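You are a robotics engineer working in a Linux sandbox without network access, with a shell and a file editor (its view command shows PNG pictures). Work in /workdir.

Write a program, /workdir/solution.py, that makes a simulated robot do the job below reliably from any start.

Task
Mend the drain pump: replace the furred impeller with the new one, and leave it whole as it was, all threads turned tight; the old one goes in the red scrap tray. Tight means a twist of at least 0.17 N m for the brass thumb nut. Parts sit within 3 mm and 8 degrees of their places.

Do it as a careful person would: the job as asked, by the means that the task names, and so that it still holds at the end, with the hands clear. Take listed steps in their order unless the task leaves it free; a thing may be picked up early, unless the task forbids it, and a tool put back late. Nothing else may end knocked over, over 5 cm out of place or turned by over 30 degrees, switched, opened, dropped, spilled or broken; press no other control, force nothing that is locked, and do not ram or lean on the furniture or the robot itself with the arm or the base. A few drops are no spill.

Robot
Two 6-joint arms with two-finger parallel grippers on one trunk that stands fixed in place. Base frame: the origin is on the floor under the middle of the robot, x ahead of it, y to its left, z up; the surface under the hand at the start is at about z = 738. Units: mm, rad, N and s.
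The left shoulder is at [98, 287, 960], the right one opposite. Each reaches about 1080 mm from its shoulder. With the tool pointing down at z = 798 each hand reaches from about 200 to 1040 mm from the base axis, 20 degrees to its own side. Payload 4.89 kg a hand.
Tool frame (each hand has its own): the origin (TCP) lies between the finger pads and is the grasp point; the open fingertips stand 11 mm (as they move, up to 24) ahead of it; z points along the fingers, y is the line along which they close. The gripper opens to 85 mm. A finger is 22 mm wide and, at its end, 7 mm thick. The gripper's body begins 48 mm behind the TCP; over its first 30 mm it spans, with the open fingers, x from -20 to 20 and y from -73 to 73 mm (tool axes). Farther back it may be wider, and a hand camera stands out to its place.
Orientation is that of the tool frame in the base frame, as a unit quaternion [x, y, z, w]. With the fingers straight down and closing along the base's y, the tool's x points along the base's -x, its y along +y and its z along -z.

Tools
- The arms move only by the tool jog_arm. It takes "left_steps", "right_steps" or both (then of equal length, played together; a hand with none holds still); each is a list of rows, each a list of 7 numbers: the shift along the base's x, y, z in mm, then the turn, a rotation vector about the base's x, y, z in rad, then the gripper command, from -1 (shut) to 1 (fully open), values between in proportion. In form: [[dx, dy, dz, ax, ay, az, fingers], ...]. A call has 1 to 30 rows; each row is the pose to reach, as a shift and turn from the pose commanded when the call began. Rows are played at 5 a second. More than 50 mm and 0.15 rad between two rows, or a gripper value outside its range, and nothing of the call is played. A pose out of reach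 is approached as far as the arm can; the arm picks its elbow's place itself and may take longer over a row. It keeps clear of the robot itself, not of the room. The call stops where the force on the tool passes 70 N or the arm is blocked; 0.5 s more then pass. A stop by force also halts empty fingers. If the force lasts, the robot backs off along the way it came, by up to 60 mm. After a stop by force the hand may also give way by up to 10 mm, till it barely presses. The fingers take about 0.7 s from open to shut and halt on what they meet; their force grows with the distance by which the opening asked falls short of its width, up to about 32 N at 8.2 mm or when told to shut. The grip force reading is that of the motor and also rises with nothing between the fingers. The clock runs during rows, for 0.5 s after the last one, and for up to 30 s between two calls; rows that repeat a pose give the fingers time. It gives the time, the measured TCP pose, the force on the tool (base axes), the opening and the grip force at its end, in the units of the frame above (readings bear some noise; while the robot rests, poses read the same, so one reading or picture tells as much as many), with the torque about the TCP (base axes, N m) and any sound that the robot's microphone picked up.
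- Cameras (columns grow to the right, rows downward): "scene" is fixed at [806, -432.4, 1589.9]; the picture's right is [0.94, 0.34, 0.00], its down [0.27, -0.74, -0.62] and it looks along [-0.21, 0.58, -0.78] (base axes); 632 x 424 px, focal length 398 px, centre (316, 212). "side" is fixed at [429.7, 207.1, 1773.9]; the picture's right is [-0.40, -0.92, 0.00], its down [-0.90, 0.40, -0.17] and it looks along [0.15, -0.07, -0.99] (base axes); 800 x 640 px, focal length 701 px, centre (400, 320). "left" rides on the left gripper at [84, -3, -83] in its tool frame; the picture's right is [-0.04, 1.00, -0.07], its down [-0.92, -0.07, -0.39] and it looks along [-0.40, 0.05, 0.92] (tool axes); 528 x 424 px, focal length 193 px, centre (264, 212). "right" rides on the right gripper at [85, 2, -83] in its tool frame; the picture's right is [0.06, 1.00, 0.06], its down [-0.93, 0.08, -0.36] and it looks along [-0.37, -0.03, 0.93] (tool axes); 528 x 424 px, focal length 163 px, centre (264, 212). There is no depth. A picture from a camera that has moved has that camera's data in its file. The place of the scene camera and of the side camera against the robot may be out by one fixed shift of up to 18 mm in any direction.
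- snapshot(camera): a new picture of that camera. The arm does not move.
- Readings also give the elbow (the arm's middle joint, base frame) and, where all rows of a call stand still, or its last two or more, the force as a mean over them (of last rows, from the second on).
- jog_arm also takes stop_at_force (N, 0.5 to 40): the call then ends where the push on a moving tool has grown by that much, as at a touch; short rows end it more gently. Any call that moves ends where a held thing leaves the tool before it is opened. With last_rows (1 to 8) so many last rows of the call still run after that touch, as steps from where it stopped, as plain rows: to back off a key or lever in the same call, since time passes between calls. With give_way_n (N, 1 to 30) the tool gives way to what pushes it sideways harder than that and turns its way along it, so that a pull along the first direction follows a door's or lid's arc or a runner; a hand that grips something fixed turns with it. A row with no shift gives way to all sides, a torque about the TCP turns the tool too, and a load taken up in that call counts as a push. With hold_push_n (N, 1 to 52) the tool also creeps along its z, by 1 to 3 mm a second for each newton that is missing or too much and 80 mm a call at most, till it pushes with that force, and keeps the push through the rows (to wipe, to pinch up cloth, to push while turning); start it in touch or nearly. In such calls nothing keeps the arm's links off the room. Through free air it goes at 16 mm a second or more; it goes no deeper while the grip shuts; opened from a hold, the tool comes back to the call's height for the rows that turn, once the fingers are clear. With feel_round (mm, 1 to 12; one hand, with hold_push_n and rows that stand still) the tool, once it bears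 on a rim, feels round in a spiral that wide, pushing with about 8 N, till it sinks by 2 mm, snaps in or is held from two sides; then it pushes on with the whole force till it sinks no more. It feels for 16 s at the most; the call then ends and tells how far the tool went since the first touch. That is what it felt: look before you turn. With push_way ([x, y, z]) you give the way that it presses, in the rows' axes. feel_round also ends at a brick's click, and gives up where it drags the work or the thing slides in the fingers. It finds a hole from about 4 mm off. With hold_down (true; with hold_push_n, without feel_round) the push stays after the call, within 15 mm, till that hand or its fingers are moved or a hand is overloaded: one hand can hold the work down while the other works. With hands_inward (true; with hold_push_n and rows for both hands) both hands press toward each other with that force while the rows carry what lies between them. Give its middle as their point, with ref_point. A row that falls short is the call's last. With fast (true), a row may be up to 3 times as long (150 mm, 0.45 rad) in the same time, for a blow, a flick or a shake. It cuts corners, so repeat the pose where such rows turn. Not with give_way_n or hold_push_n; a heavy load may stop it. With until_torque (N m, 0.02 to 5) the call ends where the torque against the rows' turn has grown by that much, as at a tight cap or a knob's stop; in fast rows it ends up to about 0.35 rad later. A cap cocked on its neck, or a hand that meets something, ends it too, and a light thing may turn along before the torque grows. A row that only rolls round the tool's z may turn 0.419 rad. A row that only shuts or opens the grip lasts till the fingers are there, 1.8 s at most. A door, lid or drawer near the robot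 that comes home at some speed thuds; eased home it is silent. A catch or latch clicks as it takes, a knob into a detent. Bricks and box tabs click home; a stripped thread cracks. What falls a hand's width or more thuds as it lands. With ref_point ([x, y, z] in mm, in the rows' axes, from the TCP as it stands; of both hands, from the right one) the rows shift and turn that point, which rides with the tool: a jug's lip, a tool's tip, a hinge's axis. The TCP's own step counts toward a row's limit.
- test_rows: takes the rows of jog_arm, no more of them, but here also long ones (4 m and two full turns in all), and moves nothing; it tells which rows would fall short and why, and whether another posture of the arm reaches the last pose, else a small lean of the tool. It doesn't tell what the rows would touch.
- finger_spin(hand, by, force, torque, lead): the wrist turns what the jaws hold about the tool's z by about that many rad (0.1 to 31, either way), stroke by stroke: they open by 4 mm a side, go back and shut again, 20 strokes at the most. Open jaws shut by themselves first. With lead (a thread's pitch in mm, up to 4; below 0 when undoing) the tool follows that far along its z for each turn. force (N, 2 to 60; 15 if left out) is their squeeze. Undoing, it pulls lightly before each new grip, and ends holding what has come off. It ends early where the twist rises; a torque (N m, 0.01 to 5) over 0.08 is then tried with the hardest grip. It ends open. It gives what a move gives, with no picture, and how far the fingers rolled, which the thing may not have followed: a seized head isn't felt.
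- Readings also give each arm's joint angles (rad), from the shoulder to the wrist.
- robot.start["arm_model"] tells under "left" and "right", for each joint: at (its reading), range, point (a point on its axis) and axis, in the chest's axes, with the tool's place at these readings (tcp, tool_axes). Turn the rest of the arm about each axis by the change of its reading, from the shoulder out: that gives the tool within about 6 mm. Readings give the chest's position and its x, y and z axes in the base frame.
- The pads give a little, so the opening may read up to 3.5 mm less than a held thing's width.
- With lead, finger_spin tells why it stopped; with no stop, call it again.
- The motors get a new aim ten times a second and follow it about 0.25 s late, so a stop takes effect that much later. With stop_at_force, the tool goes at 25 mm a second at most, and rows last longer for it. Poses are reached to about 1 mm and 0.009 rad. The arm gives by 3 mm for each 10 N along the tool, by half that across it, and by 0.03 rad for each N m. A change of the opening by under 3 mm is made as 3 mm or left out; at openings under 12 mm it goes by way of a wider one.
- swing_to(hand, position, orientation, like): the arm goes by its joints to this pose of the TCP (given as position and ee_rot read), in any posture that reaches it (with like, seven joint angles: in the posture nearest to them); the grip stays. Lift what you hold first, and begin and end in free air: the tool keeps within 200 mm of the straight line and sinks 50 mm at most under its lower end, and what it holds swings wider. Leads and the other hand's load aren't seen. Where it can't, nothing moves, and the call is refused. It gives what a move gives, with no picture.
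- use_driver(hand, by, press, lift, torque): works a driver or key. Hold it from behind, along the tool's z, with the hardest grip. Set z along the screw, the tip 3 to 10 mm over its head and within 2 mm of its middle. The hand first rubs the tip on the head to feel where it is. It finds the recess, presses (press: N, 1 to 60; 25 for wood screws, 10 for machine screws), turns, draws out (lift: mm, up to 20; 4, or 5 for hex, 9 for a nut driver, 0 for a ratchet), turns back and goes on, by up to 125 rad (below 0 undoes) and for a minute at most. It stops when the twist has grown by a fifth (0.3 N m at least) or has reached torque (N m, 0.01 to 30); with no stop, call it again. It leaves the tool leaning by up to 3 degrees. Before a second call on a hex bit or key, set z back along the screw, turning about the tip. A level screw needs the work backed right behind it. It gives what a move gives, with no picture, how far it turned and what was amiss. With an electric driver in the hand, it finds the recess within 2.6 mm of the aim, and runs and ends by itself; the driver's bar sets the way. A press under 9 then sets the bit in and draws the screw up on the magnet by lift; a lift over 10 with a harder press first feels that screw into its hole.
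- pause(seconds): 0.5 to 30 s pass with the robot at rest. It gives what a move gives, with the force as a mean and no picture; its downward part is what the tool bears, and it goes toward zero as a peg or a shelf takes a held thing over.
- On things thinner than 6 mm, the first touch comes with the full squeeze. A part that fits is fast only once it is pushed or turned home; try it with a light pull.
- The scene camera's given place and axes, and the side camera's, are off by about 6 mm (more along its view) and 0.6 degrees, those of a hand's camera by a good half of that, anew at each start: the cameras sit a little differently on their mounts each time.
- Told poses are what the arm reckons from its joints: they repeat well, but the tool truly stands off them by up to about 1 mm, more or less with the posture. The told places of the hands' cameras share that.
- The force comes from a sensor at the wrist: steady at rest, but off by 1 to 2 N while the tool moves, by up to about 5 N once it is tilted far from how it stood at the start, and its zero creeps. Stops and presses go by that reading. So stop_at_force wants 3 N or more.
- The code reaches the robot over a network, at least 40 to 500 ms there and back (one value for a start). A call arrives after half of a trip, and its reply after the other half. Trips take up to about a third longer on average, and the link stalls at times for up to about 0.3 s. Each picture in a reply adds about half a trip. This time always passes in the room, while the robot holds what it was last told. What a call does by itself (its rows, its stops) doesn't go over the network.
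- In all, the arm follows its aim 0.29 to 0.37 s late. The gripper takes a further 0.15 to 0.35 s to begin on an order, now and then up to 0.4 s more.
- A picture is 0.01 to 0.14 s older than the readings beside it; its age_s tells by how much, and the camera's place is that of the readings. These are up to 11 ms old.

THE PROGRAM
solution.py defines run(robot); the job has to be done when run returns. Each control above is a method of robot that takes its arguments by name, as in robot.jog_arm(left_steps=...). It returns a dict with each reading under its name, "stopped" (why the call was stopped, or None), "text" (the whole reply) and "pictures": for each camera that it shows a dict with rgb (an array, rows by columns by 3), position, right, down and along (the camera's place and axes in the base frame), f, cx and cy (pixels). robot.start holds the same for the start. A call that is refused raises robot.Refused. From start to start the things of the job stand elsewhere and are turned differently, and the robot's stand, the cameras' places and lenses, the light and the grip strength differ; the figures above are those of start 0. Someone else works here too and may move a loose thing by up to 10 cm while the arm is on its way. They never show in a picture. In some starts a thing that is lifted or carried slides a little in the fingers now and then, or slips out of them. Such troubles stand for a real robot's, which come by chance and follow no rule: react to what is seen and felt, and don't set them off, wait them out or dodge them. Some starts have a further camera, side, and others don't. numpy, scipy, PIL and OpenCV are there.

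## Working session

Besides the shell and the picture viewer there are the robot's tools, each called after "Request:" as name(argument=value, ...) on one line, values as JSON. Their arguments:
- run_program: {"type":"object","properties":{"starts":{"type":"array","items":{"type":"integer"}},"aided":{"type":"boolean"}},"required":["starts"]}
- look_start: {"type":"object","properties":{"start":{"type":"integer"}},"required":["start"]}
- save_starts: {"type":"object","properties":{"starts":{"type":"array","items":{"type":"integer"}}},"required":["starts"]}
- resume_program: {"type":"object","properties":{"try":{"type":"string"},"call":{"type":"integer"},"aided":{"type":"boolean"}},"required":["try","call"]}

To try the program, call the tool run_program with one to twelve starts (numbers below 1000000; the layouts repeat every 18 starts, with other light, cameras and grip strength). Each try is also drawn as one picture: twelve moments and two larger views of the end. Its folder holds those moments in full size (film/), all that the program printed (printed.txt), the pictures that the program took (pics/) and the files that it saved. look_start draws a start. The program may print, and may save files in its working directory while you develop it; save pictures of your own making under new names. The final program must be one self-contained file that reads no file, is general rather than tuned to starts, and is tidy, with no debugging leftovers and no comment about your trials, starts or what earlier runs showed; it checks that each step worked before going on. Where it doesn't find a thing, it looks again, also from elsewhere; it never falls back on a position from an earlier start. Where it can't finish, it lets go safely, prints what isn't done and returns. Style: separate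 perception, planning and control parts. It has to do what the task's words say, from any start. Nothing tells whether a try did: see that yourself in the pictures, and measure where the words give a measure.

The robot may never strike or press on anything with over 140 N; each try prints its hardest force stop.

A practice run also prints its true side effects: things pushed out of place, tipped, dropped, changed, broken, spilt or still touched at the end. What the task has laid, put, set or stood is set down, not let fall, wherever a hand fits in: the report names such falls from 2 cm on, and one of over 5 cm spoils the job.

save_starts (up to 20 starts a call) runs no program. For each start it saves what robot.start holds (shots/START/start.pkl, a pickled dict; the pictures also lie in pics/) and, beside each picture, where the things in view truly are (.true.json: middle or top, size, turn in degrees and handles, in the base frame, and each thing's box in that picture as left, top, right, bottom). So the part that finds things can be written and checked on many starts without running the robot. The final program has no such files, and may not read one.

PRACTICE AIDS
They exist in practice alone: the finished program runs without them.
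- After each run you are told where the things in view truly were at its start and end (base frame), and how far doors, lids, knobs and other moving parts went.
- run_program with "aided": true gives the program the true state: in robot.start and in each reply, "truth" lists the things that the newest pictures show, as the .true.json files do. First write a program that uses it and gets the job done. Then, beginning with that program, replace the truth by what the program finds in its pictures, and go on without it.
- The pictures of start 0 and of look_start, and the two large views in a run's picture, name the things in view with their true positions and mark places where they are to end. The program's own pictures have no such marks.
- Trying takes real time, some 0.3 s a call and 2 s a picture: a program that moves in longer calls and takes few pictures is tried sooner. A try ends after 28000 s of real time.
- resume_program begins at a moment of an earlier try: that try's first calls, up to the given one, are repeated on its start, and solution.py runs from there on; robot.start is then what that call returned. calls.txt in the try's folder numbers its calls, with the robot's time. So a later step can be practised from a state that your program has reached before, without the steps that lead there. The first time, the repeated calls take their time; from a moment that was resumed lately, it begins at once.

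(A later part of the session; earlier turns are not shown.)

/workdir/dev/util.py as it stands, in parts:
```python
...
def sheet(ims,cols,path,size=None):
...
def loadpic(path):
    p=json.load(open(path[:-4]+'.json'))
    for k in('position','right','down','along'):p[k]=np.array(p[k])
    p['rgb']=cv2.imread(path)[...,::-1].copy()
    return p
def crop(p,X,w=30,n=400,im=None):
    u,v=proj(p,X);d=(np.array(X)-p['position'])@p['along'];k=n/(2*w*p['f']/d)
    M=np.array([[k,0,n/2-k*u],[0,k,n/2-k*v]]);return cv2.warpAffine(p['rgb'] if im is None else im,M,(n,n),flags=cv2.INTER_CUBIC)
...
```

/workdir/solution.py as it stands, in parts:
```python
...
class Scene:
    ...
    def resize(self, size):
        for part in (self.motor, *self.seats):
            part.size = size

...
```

Request:
run_program(starts=[540006,558001,576003,594005,612007,630010,648011,666013,684014,702016,720017,738006])

```text
start 540006: the program ran to its end; ended at 1601 s after 915 calls; force stops 0; side effects: none; picture: runs/038_start540006/film.png
truly, at the start (base frame, mm): pump motor middle [879.0, 88.0, 808.0], turned -118.0 degrees; pump housing middle [879.0, 87.0, 848.0], turned -118.0 degrees; new impeller middle [712.0, 62.0, 763.0], turned 28.0 degrees; brass thumb nut middle [923.0, 64.0, 863.0], turned -52.0 degrees; brass thumb nut middle [877.0, 137.0, 864.0], turned 143.0 degrees; brass thumb nut middle [837.0, 61.0, 863.0], turned -153.0 degrees; furred impeller middle [879.0, 88.0, 837.0], turned -118.0 degrees; drain scrap top [844.0, -174.0, 754.0], turned -19.0 degrees
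truly, at the end (base frame, mm): pump motor middle [884.0, 90.0, 808.0], turned -119.0 degrees; pump housing middle [885.0, 89.0, 848.0], turned -119.0 degrees; new impeller middle [884.0, 90.0, 837.0], turned 61.0 degrees; brass thumb nut middle [927.0, 66.0, 862.0], turned 48.0 degrees; brass thumb nut middle [882.0, 140.0, 862.0], turned -10.0 degrees; brass thumb nut middle [841.0, 64.0, 862.0], turned 67.0 degrees; furred impeller middle [842.0, -168.0, 767.0], turned 35.0 degrees; drain scrap top [846.0, -172.0, 754.0], turned -19.0 degrees
setback: the thumb nut is no longer where it was seen
done: new impeller fitted, pump closed and tight, old impeller in the tray

start 558001: the program ran to its end; ended at 1528 s after 855 calls; force stops 0; side effects: none; picture: runs/038_start558001/film.png
truly, at the start (base frame, mm): pump motor middle [661.0, 319.0, 815.0], turned -111.0 degrees; pump housing middle [661.0, 319.0, 856.0], turned -111.0 degrees; new impeller middle [598.0, 87.0, 771.0], turned 31.0 degrees; brass thumb nut middle [706.0, 302.0, 869.0], turned -111.0 degrees; brass thumb nut middle [653.0, 368.0, 870.0], turned 4.0 degrees; brass thumb nut middle [622.0, 289.0, 870.0], turned 24.0 degrees; furred impeller middle [661.0, 319.0, 844.0], turned -111.0 degrees; drain scrap top [623.0, -55.0, 762.0], turned 178.0 degrees; red scrap tray middle [623.0, -55.0, 771.0], turned 178.0 degrees; drain pump work board middle [636.0, 272.0, 752.0], turned -84.0 degrees; yellow t-shirt middle [583.0, -356.0, 778.0], its own corners (two of the hem, then the upper outer ends) [[505.0, -369.0, 748.0], [576.0, -353.0, 748.0], [643.0, -448.0, 748.0], [520.0, -286.0, 748.0]], the middle of its top edge [669.0, -368.0, 752.0], 21% lying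 open
truly, at the end (base frame, mm): pump motor middle [665.0, 320.0, 815.0], turned -113.0 degrees; pump housing middle [666.0, 320.0, 855.0], turned -113.0 degrees; new impeller middle [665.0, 320.0, 844.0], turned 67.0 degrees; brass thumb nut middle [710.0, 301.0, 869.0], turned -69.0 degrees; brass thumb nut middle [659.0, 368.0, 869.0], turned 87.0 degrees; brass thumb nut middle [626.0, 290.0, 869.0], turned 97.0 degrees; furred impeller middle [622.0, -51.0, 775.0], turned 42.0 degrees; drain scrap top [625.0, -53.0, 762.0], turned 178.0 degrees; folded blue t-shirt middle [558.0, -647.0, 778.0], turned -82.0 degrees; folded white t-shirt middle [568.0, -641.0, 757.0], turned -85.0 degrees; yellow t-shirt middle [583.0, -356.0, 778.0], its own corners (two of the hem, then the upper outer ends) [[505.0, -369.0, 748.0], [576.0, -353.0, 748.0], [643.0, -448.0, 748.0], [520.0, -286.0, 748.0]], the middle of its top edge [669.0, -368.0, 752.0], 21% lying open
done: new impeller fitted, pump closed and tight, old impeller in the tray

start 576003: the program ran to its end; ended at 1993 s after 1057 calls; force stops 0; side effects: none; picture: runs/038_start576003/film.png
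truly, at the start (base frame, mm): pump motor middle [621.0, 129.0, 813.0], turned -111.0 degrees; pump housing middle [621.0, 129.0, 853.0], turned -111.0 degrees; new impeller middle [628.0, -12.0, 769.0], turned 112.0 degrees; brass thumb nut middle [666.0, 112.0, 866.0], turned -111.0 degrees; brass thumb nut middle [613.0, 177.0, 867.0], turned 20.0 degrees; brass thumb nut middle [583.0, 99.0, 868.0], turned 99.0 degrees; furred impeller middle [621.0, 129.0, 841.0], turned -111.0 degrees; drain scrap top [652.0, -152.0, 760.0], turned -48.0 degrees; drain pump work board middle [657.0, 173.0, 751.0], turned -85.0 degrees; red scrap tray middle [652.0, -152.0, 769.0], turned -48.0 degrees; drain pump leaflet middle [939.0, 151.0, 878.0], turned -87.0 degrees
truly, at the end (base frame, mm): pump motor middle [623.0, 128.0, 813.0], turned -111.0 degrees; pump housing middle [623.0, 128.0, 853.0], turned -111.0 degrees; new impeller middle [623.0, 128.0, 841.0], turned 158.0 degrees; brass thumb nut middle [668.0, 111.0, 866.0], turned -10.0 degrees; brass thumb nut middle [616.0, 177.0, 866.0], turned -5.0 degrees; brass thumb nut middle [585.0, 98.0, 866.0], turned -105.0 degrees; furred impeller middle [647.0, -149.0, 773.0], turned 42.0 degrees; drain scrap top [654.0, -152.0, 760.0], turned -48.0 degrees; yellow t-shirt middle [572.0, -499.0, 777.0], its own corners (two of the hem, then the upper outer ends) [[493.0, -507.0, 746.0], [565.0, -495.0, 746.0], [626.0, -594.0, 746.0], [514.0, -425.0, 746.0]], the middle of its top edge [657.0, -517.0, 750.0], 21% lying open; folded blue t-shirt middle [529.0, -787.0, 776.0], turned -86.0 degrees; folded white t-shirt middle [539.0, -783.0, 755.0], turned -88.0 degrees
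setback: the housing does not go on
done: new impeller fitted, pump closed and tight, old impeller in the tray

start 594005: the program ran to its end; ended at 1737 s after 1038 calls; force stops 0; side effects: none; picture: runs/038_start594005/film.png
truly, at the start (base frame, mm): pump motor middle [713.0, 88.0, 803.0], turned -85.0 degrees; pump housing middle [713.0, 88.0, 842.0], turned -85.0 degrees; new impeller middle [601.0, 82.0, 759.0], turned -56.0 degrees; brass thumb nut middle [761.0, 92.0, 856.0], turned 34.0 degrees; brass thumb nut middle [685.0, 127.0, 855.0], turned -85.0 degrees; brass thumb nut middle [693.0, 44.0, 856.0], turned -139.0 degrees; furred impeller middle [713.0, 88.0, 830.0], turned -85.0 degrees; drain scrap top [762.0, -94.0, 750.0], turned 154.0 degrees; red scrap tray middle [762.0, -94.0, 759.0], turned 154.0 degrees; drain pump work board middle [744.0, 97.0, 740.0], turned -77.0 degrees
truly, at the end (base frame, mm): pump motor middle [713.0, 90.0, 803.0], turned -84.0 degrees; pump housing middle [714.0, 90.0, 842.0], turned -83.0 degrees; new impeller middle [713.0, 90.0, 830.0], turned -84.0 degrees; brass thumb nut middle [761.0, 95.0, 855.0], turned 178.0 degrees; brass thumb nut middle [685.0, 128.0, 855.0], turned 47.0 degrees; brass thumb nut middle [694.0, 45.0, 855.0], turned 75.0 degrees; furred impeller middle [756.0, -90.0, 763.0], turned 60.0 degrees; drain scrap top [763.0, -94.0, 750.0], turned 154.0 degrees
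done: new impeller fitted, pump closed and tight, old impeller in the tray

start 612007: the program ran to its end; ended at 1426 s after 853 calls; force stops 0; side effects: none; picture: runs/038_start612007/film.png
truly, at the start (base frame, mm): pump motor middle [702.0, 347.0, 808.0], turned -54.0 degrees; pump housing middle [702.0, 347.0, 847.0], turned -54.0 degrees; new impeller middle [578.0, 230.0, 765.0], turned 42.0 degrees; brass thumb nut middle [740.0, 375.0, 861.0], turned -127.0 degrees; brass thumb nut middle [658.0, 366.0, 861.0], turned 115.0 degrees; brass thumb nut middle [707.0, 300.0, 862.0], turned 158.0 degrees; furred impeller middle [702.0, 347.0, 836.0], turned -54.0 degrees; drain scrap top [688.0, -85.0, 757.0], turned 141.0 degrees; red scrap tray middle [688.0, -85.0, 766.0], turned 141.0 degrees
truly, at the end (base frame, mm): pump motor middle [703.0, 349.0, 808.0], turned -53.0 degrees; pump housing middle [704.0, 350.0, 847.0], turned -54.0 degrees; new impeller middle [703.0, 349.0, 836.0], turned 37.0 degrees; brass thumb nut middle [741.0, 378.0, 860.0], turned -84.0 degrees; brass thumb nut middle [659.0, 368.0, 860.0], turned 169.0 degrees; brass thumb nut middle [709.0, 302.0, 860.0], turned -75.0 degrees; furred impeller middle [683.0, -80.0, 769.0], turned 62.0 degrees; drain scrap top [690.0, -84.0, 757.0], turned 141.0 degrees; yellow t-shirt middle [610.0, -435.0, 772.0], its own corners (two of the hem, then the upper outer ends) [[531.0, -441.0, 742.0], [603.0, -431.0, 742.0], [661.0, -532.0, 742.0], [554.0, -359.0, 742.0]], the middle of its top edge [694.0, -456.0, 746.0], 21% lying open; folded blue t-shirt middle [556.0, -722.0, 772.0], turned -88.0 degrees; folded white t-shirt middle [566.0, -717.0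, 751.0], turned -90.0 degrees
done: new impeller fitted, pump closed and tight, old impeller in the tray

start 630010: the program ran to its end; ended at 1565 s after 930 calls; force stops 0; side effects: none; picture: runs/038_start630010/film.png
truly, at the start (base frame, mm): pump motor middle [650.0, 99.0, 812.0], turned -65.0 degrees; pump housing middle [650.0, 99.0, 849.0], turned -65.0 degrees; new impeller middle [600.0, -109.0, 770.0], turned -60.0 degrees; brass thumb nut middle [692.0, 119.0, 862.0], turned -65.0 degrees; brass thumb nut middle [612.0, 126.0, 862.0], turned 47.0 degrees; brass thumb nut middle [646.0, 53.0, 862.0], turned -65.0 degrees; furred impeller middle [650.0, 99.0, 838.0], turned -65.0 degrees; drain scrap top [593.0, -233.0, 761.0], turned 45.0 degrees; red scrap tray middle [593.0, -233.0, 770.0], turned 45.0 degrees; drain pump work board middle [644.0, 85.0, 751.0], turned -89.0 degrees; drain pump leaflet middle [913.0, 89.0, 878.0], turned -89.0 degrees
truly, at the end (base frame, mm): pump motor middle [651.0, 101.0, 812.0], turned -65.0 degrees; pump housing middle [651.0, 102.0, 849.0], turned -65.0 degrees; new impeller middle [651.0, 101.0, 838.0], turned 25.0 degrees; brass thumb nut middle [693.0, 121.0, 862.0], turned -120.0 degrees; brass thumb nut middle [613.0, 127.0, 862.0], turned 143.0 degrees; brass thumb nut middle [647.0, 55.0, 862.0], turned 48.0 degrees; furred impeller middle [589.0, -226.0, 774.0], turned 63.0 degrees; drain scrap top [593.0, -233.0, 761.0], turned 45.0 degrees; yellow t-shirt middle [522.0, -578.0, 777.0], its own corners (two of the hem, then the upper outer ends) [[443.0, -583.0, 747.0], [515.0, -574.0, 747.0], [573.0, -675.0, 747.0], [466.0, -502.0, 747.0]], the middle of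 its top edge [606.0, -599.0, 750.0], 21% lying open; folded blue t-shirt middle [468.0, -864.0, 777.0], turned -88.0 degrees
setback: the thumb nut slipped out of the fingers
done: new impeller fitted, pump closed and tight, old impeller in the tray

start 648011: the program ran to its end; ended at 1615 s after 962 calls; force stops 0; side effects: none; picture: runs/038_start648011/film.png
truly, at the start (base frame, mm): pump motor middle [722.0, 300.0, 816.0], turned -62.0 degrees; pump housing middle [722.0, 300.0, 857.0], turned -62.0 degrees; new impeller middle [575.0, 195.0, 771.0], turned 73.0 degrees; brass thumb nut middle [766.0, 323.0, 870.0], turned -61.0 degrees; brass thumb nut middle [679.0, 326.0, 872.0], turned -164.0 degrees; brass thumb nut middle [720.0, 250.0, 871.0], turned -58.0 degrees; furred impeller middle [722.0, 300.0, 845.0], turned -62.0 degrees; drain scrap top [691.0, -32.0, 762.0], turned 126.0 degrees; red scrap tray middle [691.0, -32.0, 771.0], turned 126.0 degrees; yellow t-shirt middle [652.0, -347.0, 778.0], its own corners (two of the hem, then the upper outer ends) [[574.0, -360.0, 748.0], [645.0, -344.0, 748.0], [712.0, -440.0, 748.0], [589.0, -276.0, 748.0]], the middle of its top edge [738.0, -360.0, 752.0], 21% lying open; drain pump work board middle [706.0, 298.0, 752.0], turned -85.0 degrees
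truly, at the end (base frame, mm): pump motor middle [725.0, 301.0, 816.0], turned -62.0 degrees; pump housing middle [726.0, 301.0, 857.0], turned -62.0 degrees; new impeller middle [725.0, 301.0, 845.0], turned 119.0 degrees; brass thumb nut middle [769.0, 325.0, 871.0], turned -177.0 degrees; brass thumb nut middle [682.0, 328.0, 871.0], turned 89.0 degrees; brass thumb nut middle [723.0, 252.0, 871.0], turned -139.0 degrees; furred impeller middle [685.0, -27.0, 775.0], turned 76.0 degrees; drain scrap top [693.0, -31.0, 762.0], turned 126.0 degrees; folded blue t-shirt middle [625.0, -637.0, 778.0], turned -83.0 degrees; folded white t-shirt middle [635.0, -632.0, 757.0], turned -85.0 degrees; yellow t-shirt middle [652.0, -347.0, 778.0], its own corners (two of the hem, then the upper outer ends) [[574.0, -360.0, 748.0], [645.0, -344.0, 748.0], [712.0, -440.0, 748.0], [589.0, -276.0, 748.0]], the middle of its top edge [738.0, -360.0, 752.0], 21% lying open
done: new impeller fitted, pump closed and tight, old impeller in the tray

start 666013: the program ran to its end; ended at 1598 s after 820 calls; force stops 0; side effects: none; picture: runs/038_start666013/film.png
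truly, at the start (base frame, mm): pump motor middle [689.0, 284.0, 818.0], turned -66.0 degrees; pump housing middle [689.0, 284.0, 858.0], turned -66.0 degrees; new impeller middle [556.0, 237.0, 773.0], turned -161.0 degrees; brass thumb nut middle [735.0, 305.0, 872.0], turned -66.0 degrees; brass thumb nut middle [649.0, 314.0, 872.0], turned -66.0 degrees; brass thumb nut middle [684.0, 235.0, 873.0], turned 170.0 degrees; furred impeller middle [689.0, 284.0, 847.0], turned -66.0 degrees; drain scrap top [723.0, -96.0, 764.0], turned -138.0 degrees; red scrap tray middle [723.0, -96.0, 773.0], turned -138.0 degrees; yellow t-shirt middle [698.0, -350.0, 780.0], its own corners (two of the hem, then the upper outer ends) [[621.0, -370.0, 750.0], [690.0, -348.0, 749.0], [765.0, -438.0, 749.0], [629.0, -286.0, 749.0]], the middle of its top edge [784.0, -356.0, 753.0], 21% lying open; drain pump work board middle [689.0, 228.0, 754.0], turned -81.0 degrees; drain pump leaflet middle [963.0, 370.0, 881.0], turned -81.0 degrees
truly, at the end (base frame, mm): pump motor middle [692.0, 286.0, 818.0], turned -66.0 degrees; pump housing middle [692.0, 286.0, 858.0], turned -66.0 degrees; new impeller middle [692.0, 286.0, 847.0], turned -156.0 degrees; brass thumb nut middle [737.0, 306.0, 872.0], turned 166.0 degrees; brass thumb nut middle [651.0, 315.0, 872.0], turned 57.0 degrees; brass thumb nut middle [686.0, 237.0, 872.0], turned 79.0 degrees; furred impeller middle [717.0, -91.0, 777.0], turned 61.0 degrees; drain scrap top [724.0, -95.0, 764.0], turned -138.0 degrees; folded blue t-shirt middle [696.0, -642.0, 779.0], turned -78.0 degrees; folded white t-shirt middle [705.0, -636.0, 758.0], turned -80.0 degrees
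done: new impeller fitted, pump closed and tight, old impeller in the tray

start 684014: the program ran to its end; ended at 1361 s after 720 calls; force stops 0; side effects: none; picture: runs/038_start684014/film.png
truly, at the start (base frame, mm): pump motor middle [751.0, 77.0, 806.0], turned -101.0 degrees; pump housing middle [752.0, 77.0, 846.0], turned -101.0 degrees; new impeller middle [643.0, 81.0, 762.0], turned 85.0 degrees; brass thumb nut middle [799.0, 68.0, 860.0], turned 96.0 degrees; brass thumb nut middle [735.0, 123.0, 860.0], turned 90.0 degrees; brass thumb nut middle [720.0, 40.0, 860.0], turned -45.0 degrees; furred impeller middle [751.0, 77.0, 834.0], turned -101.0 degrees; drain scrap top [748.0, -141.0, 753.0], turned 108.0 degrees; red scrap tray middle [748.0, -141.0, 762.0], turned 108.0 degrees; yellow t-shirt middle [540.0, -521.0, 770.0], its own corners (two of the hem, then the upper outer ends) [[462.0, -508.0, 740.0], [534.0, -516.0, 740.0], [566.0, -628.0, 739.0], [504.0, -434.0, 739.0]], the middle of its top edge [617.0, -562.0, 743.0], 21% lying open
truly, at the end (base frame, mm): pump motor middle [753.0, 80.0, 806.0], turned -100.0 degrees; pump housing middle [754.0, 80.0, 846.0], turned -100.0 degrees; new impeller middle [753.0, 80.0, 834.0], turned 80.0 degrees; brass thumb nut middle [801.0, 72.0, 859.0], turned -131.0 degrees; brass thumb nut middle [736.0, 125.0, 859.0], turned -8.0 degrees; brass thumb nut middle [722.0, 43.0, 859.0], turned 171.0 degrees; furred impeller middle [743.0, -134.0, 766.0], turned 43.0 degrees; drain scrap top [749.0, -140.0, 753.0], turned 108.0 degrees; yellow t-shirt middle [540.0, -521.0, 770.0], its own corners (two of the hem, then the upper outer ends) [[462.0, -508.0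, 740.0], [534.0, -516.0, 740.0], [566.0, -628.0, 739.0], [504.0, -434.0, 739.0]], the middle of its top edge [617.0, -562.0, 743.0], 21% lying open; folded blue t-shirt middle [420.0, -787.0, 769.0], turned -102.0 degrees; folded white t-shirt middle [430.0, -785.0, 748.0], turned -104.0 degrees
done: new impeller fitted, pump closed and tight, old impeller in the tray

start 702016: the program ran to its end; ended at 1650 s after 1008 calls; force stops 0; side effects: none; picture: runs/038_start702016/film.png
truly, at the start (base frame, mm): pump motor middle [820.0, 144.0, 805.0], turned -49.0 degrees; pump housing middle [820.0, 144.0, 843.0], turned -49.0 degrees; new impeller middle [642.0, 137.0, 762.0], turned 105.0 degrees; brass thumb nut middle [855.0, 175.0, 856.0], turned 103.0 degrees; brass thumb nut middle [775.0, 159.0, 856.0], turned -27.0 degrees; brass thumb nut middle [829.0, 98.0, 857.0], turned 171.0 degrees; furred impeller middle [820.0, 144.0, 831.0], turned -49.0 degrees; drain scrap top [697.0, -166.0, 754.0], turned -18.0 degrees; red scrap tray middle [697.0, -166.0, 763.0], turned -18.0 degrees
truly, at the end (base frame, mm): pump motor middle [822.0, 148.0, 805.0], turned -48.0 degrees; pump housing middle [822.0, 149.0, 843.0], turned -48.0 degrees; new impeller middle [822.0, 148.0, 831.0], turned 132.0 degrees; brass thumb nut middle [857.0, 179.0, 856.0], turned 111.0 degrees; brass thumb nut middle [778.0, 162.0, 856.0], turned -87.0 degrees; brass thumb nut middle [832.0, 102.0, 856.0], turned 176.0 degrees; furred impeller middle [695.0, -156.0, 766.0], turned 61.0 degrees; drain scrap top [699.0, -164.0, 754.0], turned -18.0 degrees; yellow t-shirt middle [519.0, -527.0, 770.0], its own corners (two of the hem, then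 the upper outer ends) [[440.0, -514.0, 740.0], [513.0, -522.0, 739.0], [545.0, -634.0, 739.0], [482.0, -440.0, 739.0]], the middle of its top edge [595.0, -567.0, 743.0], 21% lying open; folded blue t-shirt middle [399.0, -793.0, 769.0], turned -101.0 degrees; folded white t-shirt middle [410.0, -792.0, 748.0], turned -104.0 degrees
done: new impeller fitted, pump closed and tight, old impeller in the tray

start 720017: the program ran to its end; ended at 1772 s after 970 calls; force stops 0; side effects: none; picture: runs/038_start720017/film.png
truly, at the start (base frame, mm): pump motor middle [717.0, 38.0, 811.0], turned -83.0 degrees; pump housing middle [717.0, 38.0, 849.0], turned -83.0 degrees; new impeller middle [616.0, -198.0, 768.0], turned 172.0 degrees; brass thumb nut middle [764.0, 44.0, 862.0], turned -83.0 degrees; brass thumb nut middle [688.0, 76.0, 862.0], turned -83.0 degrees; brass thumb nut middle [699.0, -5.0, 863.0], turned 92.0 degrees; furred impeller middle [717.0, 38.0, 838.0], turned -83.0 degrees; drain scrap top [660.0, -311.0, 759.0], turned 137.0 degrees; red scrap tray middle [660.0, -311.0, 768.0], turned 137.0 degrees
truly, at the end (base frame, mm): pump motor middle [718.0, 39.0, 811.0], turned -82.0 degrees; pump housing middle [718.0, 39.0, 849.0], turned -82.0 degrees; new impeller middle [718.0, 39.0, 838.0], turned -172.0 degrees; brass thumb nut middle [765.0, 45.0, 862.0], turned -98.0 degrees; brass thumb nut middle [689.0, 76.0, 862.0], turned -137.0 degrees; brass thumb nut middle [700.0, -5.0, 862.0], turned 111.0 degrees; furred impeller middle [654.0, -303.0, 772.0], turned 45.0 degrees; drain scrap top [661.0, -311.0, 759.0], turned 137.0 degrees; yellow t-shirt middle [466.0, -635.0, 776.0], its own corners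 (two of the hem, then the upper outer ends) [[388.0, -621.0, 745.0], [460.0, -630.0, 745.0], [491.0, -742.0, 745.0], [431.0, -547.0, 745.0]], the middle of its top edge [542.0, -677.0, 749.0], 21% lying open
setback: the housing does not go on
setback: the housing slipped out of the fingers
done: new impeller fitted, pump closed and tight, old impeller in the tray

start 738006: the program ran to its end; ended at 1945 s after 947 calls; force stops 0; side effects: none; picture: runs/038_start738006/film.png
truly, at the start (base frame, mm): pump motor middle [879.0, 87.0, 808.0], turned -118.0 degrees; pump housing middle [879.0, 87.0, 848.0], turned -118.0 degrees; new impeller middle [712.0, 62.0, 763.0], turned 28.0 degrees; brass thumb nut middle [923.0, 64.0, 863.0], turned -52.0 degrees; brass thumb nut middle [877.0, 137.0, 864.0], turned 143.0 degrees; brass thumb nut middle [837.0, 61.0, 863.0], turned -153.0 degrees; furred impeller middle [879.0, 87.0, 837.0], turned -118.0 degrees; drain scrap top [844.0, -174.0, 754.0], turned -19.0 degrees; red scrap tray middle [844.0, -174.0, 763.0], turned -19.0 degrees
truly, at the end (base frame, mm): pump motor middle [884.0, 89.0, 808.0], turned -118.0 degrees; pump housing middle [885.0, 89.0, 848.0], turned -118.0 degrees; new impeller middle [884.0, 89.0, 837.0], turned 62.0 degrees; brass thumb nut middle [928.0, 65.0, 862.0], turned -33.0 degrees; brass thumb nut middle [882.0, 139.0, 862.0], turned 93.0 degrees; brass thumb nut middle [841.0, 63.0, 862.0], turned -35.0 degrees; furred impeller middle [845.0, -167.0, 767.0], turned 37.0 degrees; drain scrap top [847.0, -173.0, 754.0], turned -19.0 degrees
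setback: the thumb nut slipped out of the fingers
setback: the thumb nut is no longer where it was seen
done: new impeller fitted, pump closed and tight, old impeller in the tray
```

```bash
cd /workdir/dev; python - <<'E'
import glob,cv2,numpy as np
ims=[]
for d in sorted(glob.glob('/workdir/runs/038_*')):
    im=cv2.imread(d+'/film.png')[600:1000,0:640];im=cv2.resize(im,(512,320),interpolation=cv2.INTER_AREA)
    cv2.putText(im,d.split('start')[1],(22,18),0,.6,(0,255,0),2);ims.append(im)
cv2.imwrite('ends.png',np.vstack([np.hstack(ims[i:i+3]) for i in range(0,12,3)]))
E
md5sum ../solution.py ../runs/038_start738006/solution.py
```

```text
16285cab8c51896529623641cb4a8d4d  ../solution.py
16285cab8c51896529623641cb4a8d4d  ../runs/038_start738006/solution.py
```

View /workdir/dev/ends.png

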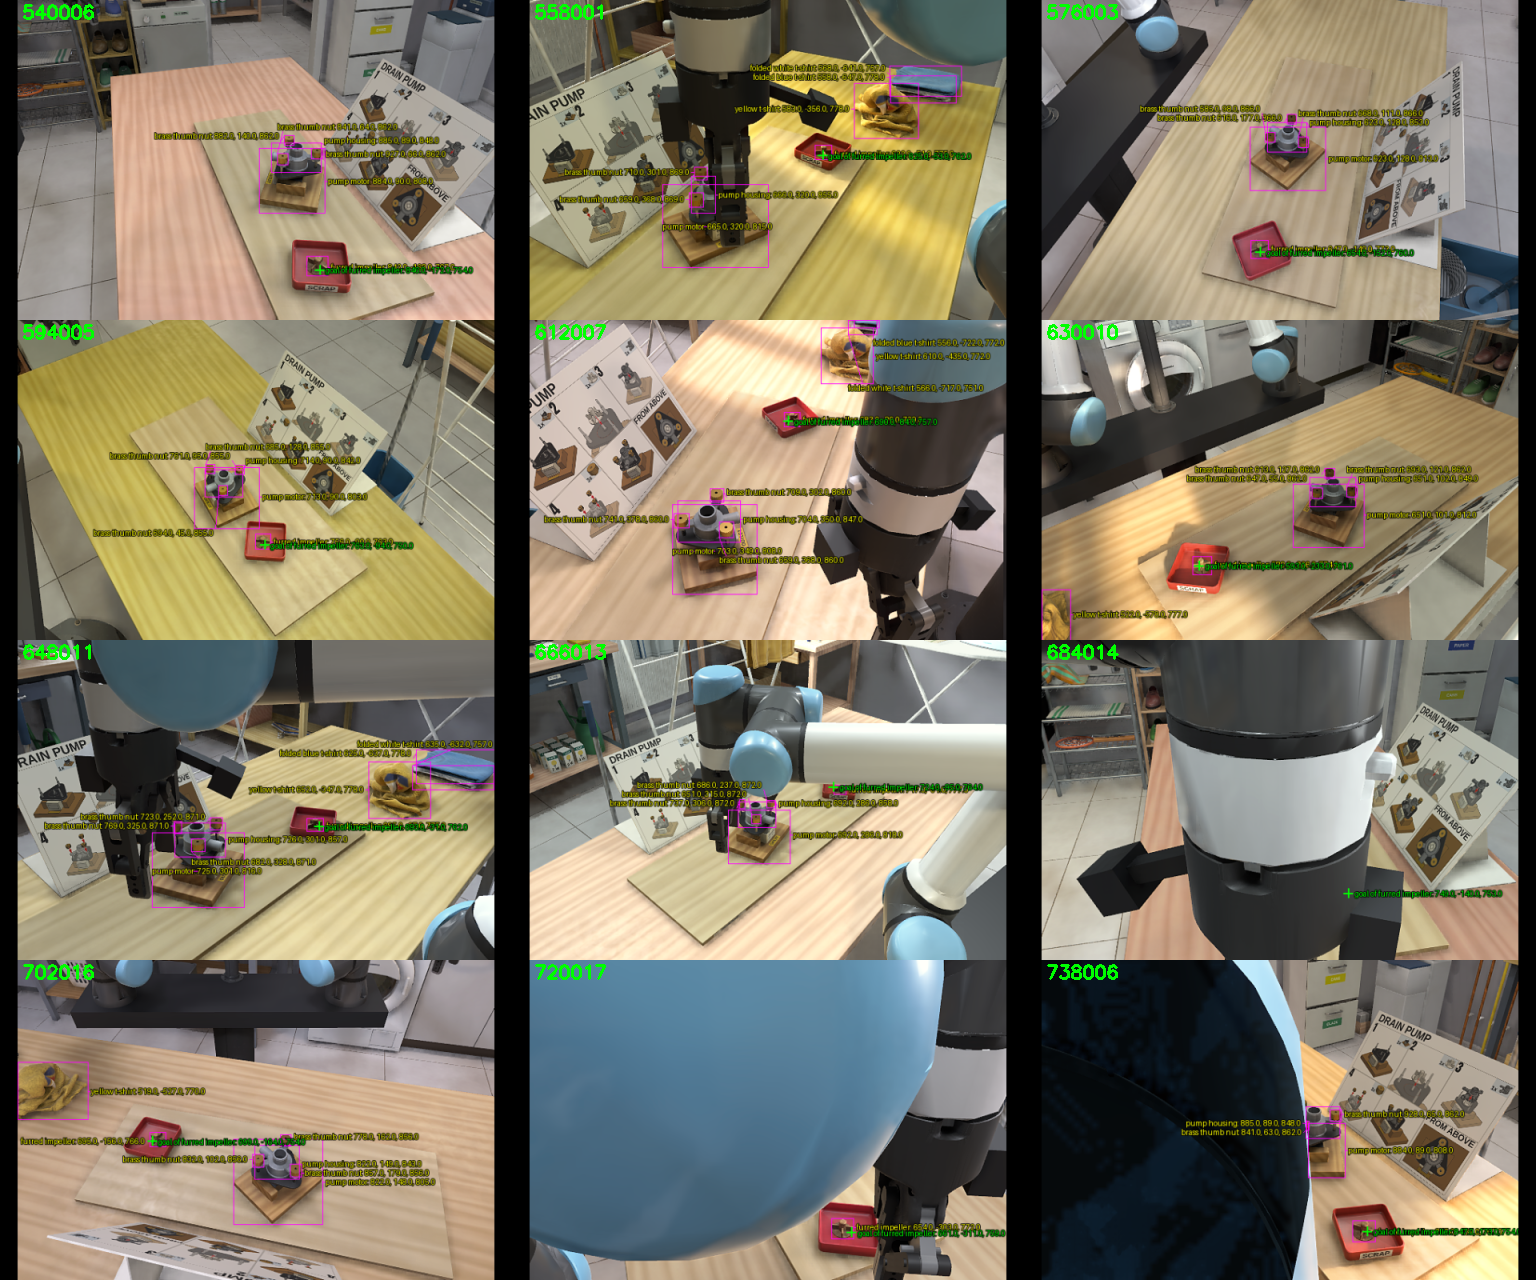

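```bash
cd /workdir/dev; python - <<'E'
import glob,cv2,numpy as np
from util import *
ims=[]
for s,P,T in ((558001,(665,320,850),(622,-51,775)),(684014,(753,80,840),(743,-134,766)),(720017,(718,39,845),(654,-303,772)),(738006,(884,89,845),(845,-167,767))):
    fs=sorted(glob.glob(f'/workdir/runs/038_start{s}/pics/*_left.png'),key=lambda f:int(f.split('/')[-1].split('_')[0]))
    for f,X in((fs[-3],P),(fs[-1],T)):
        im=crop(loadpic(f),X,100.,320);cv2.putText(im,str(s),(4,16),0,.5,(0,255,0),1);ims.append(im)
sheet(ims,4,'ends2.png')
E
```

```text
(no output)
```

View /workdir/dev/ends2.png

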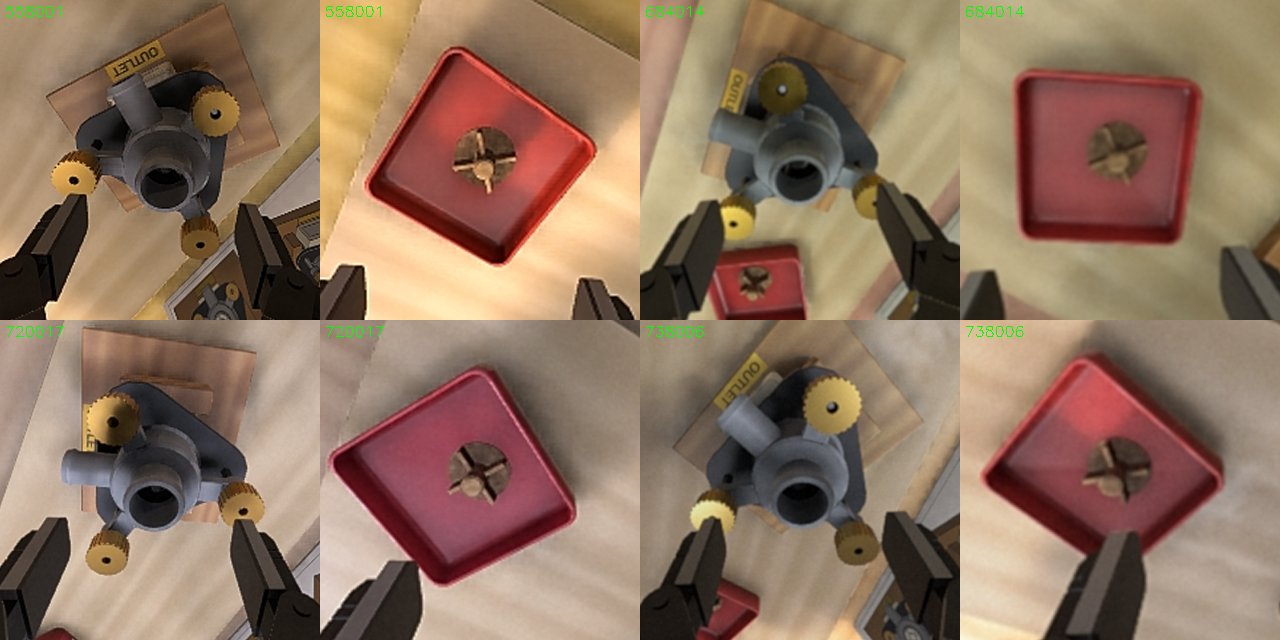

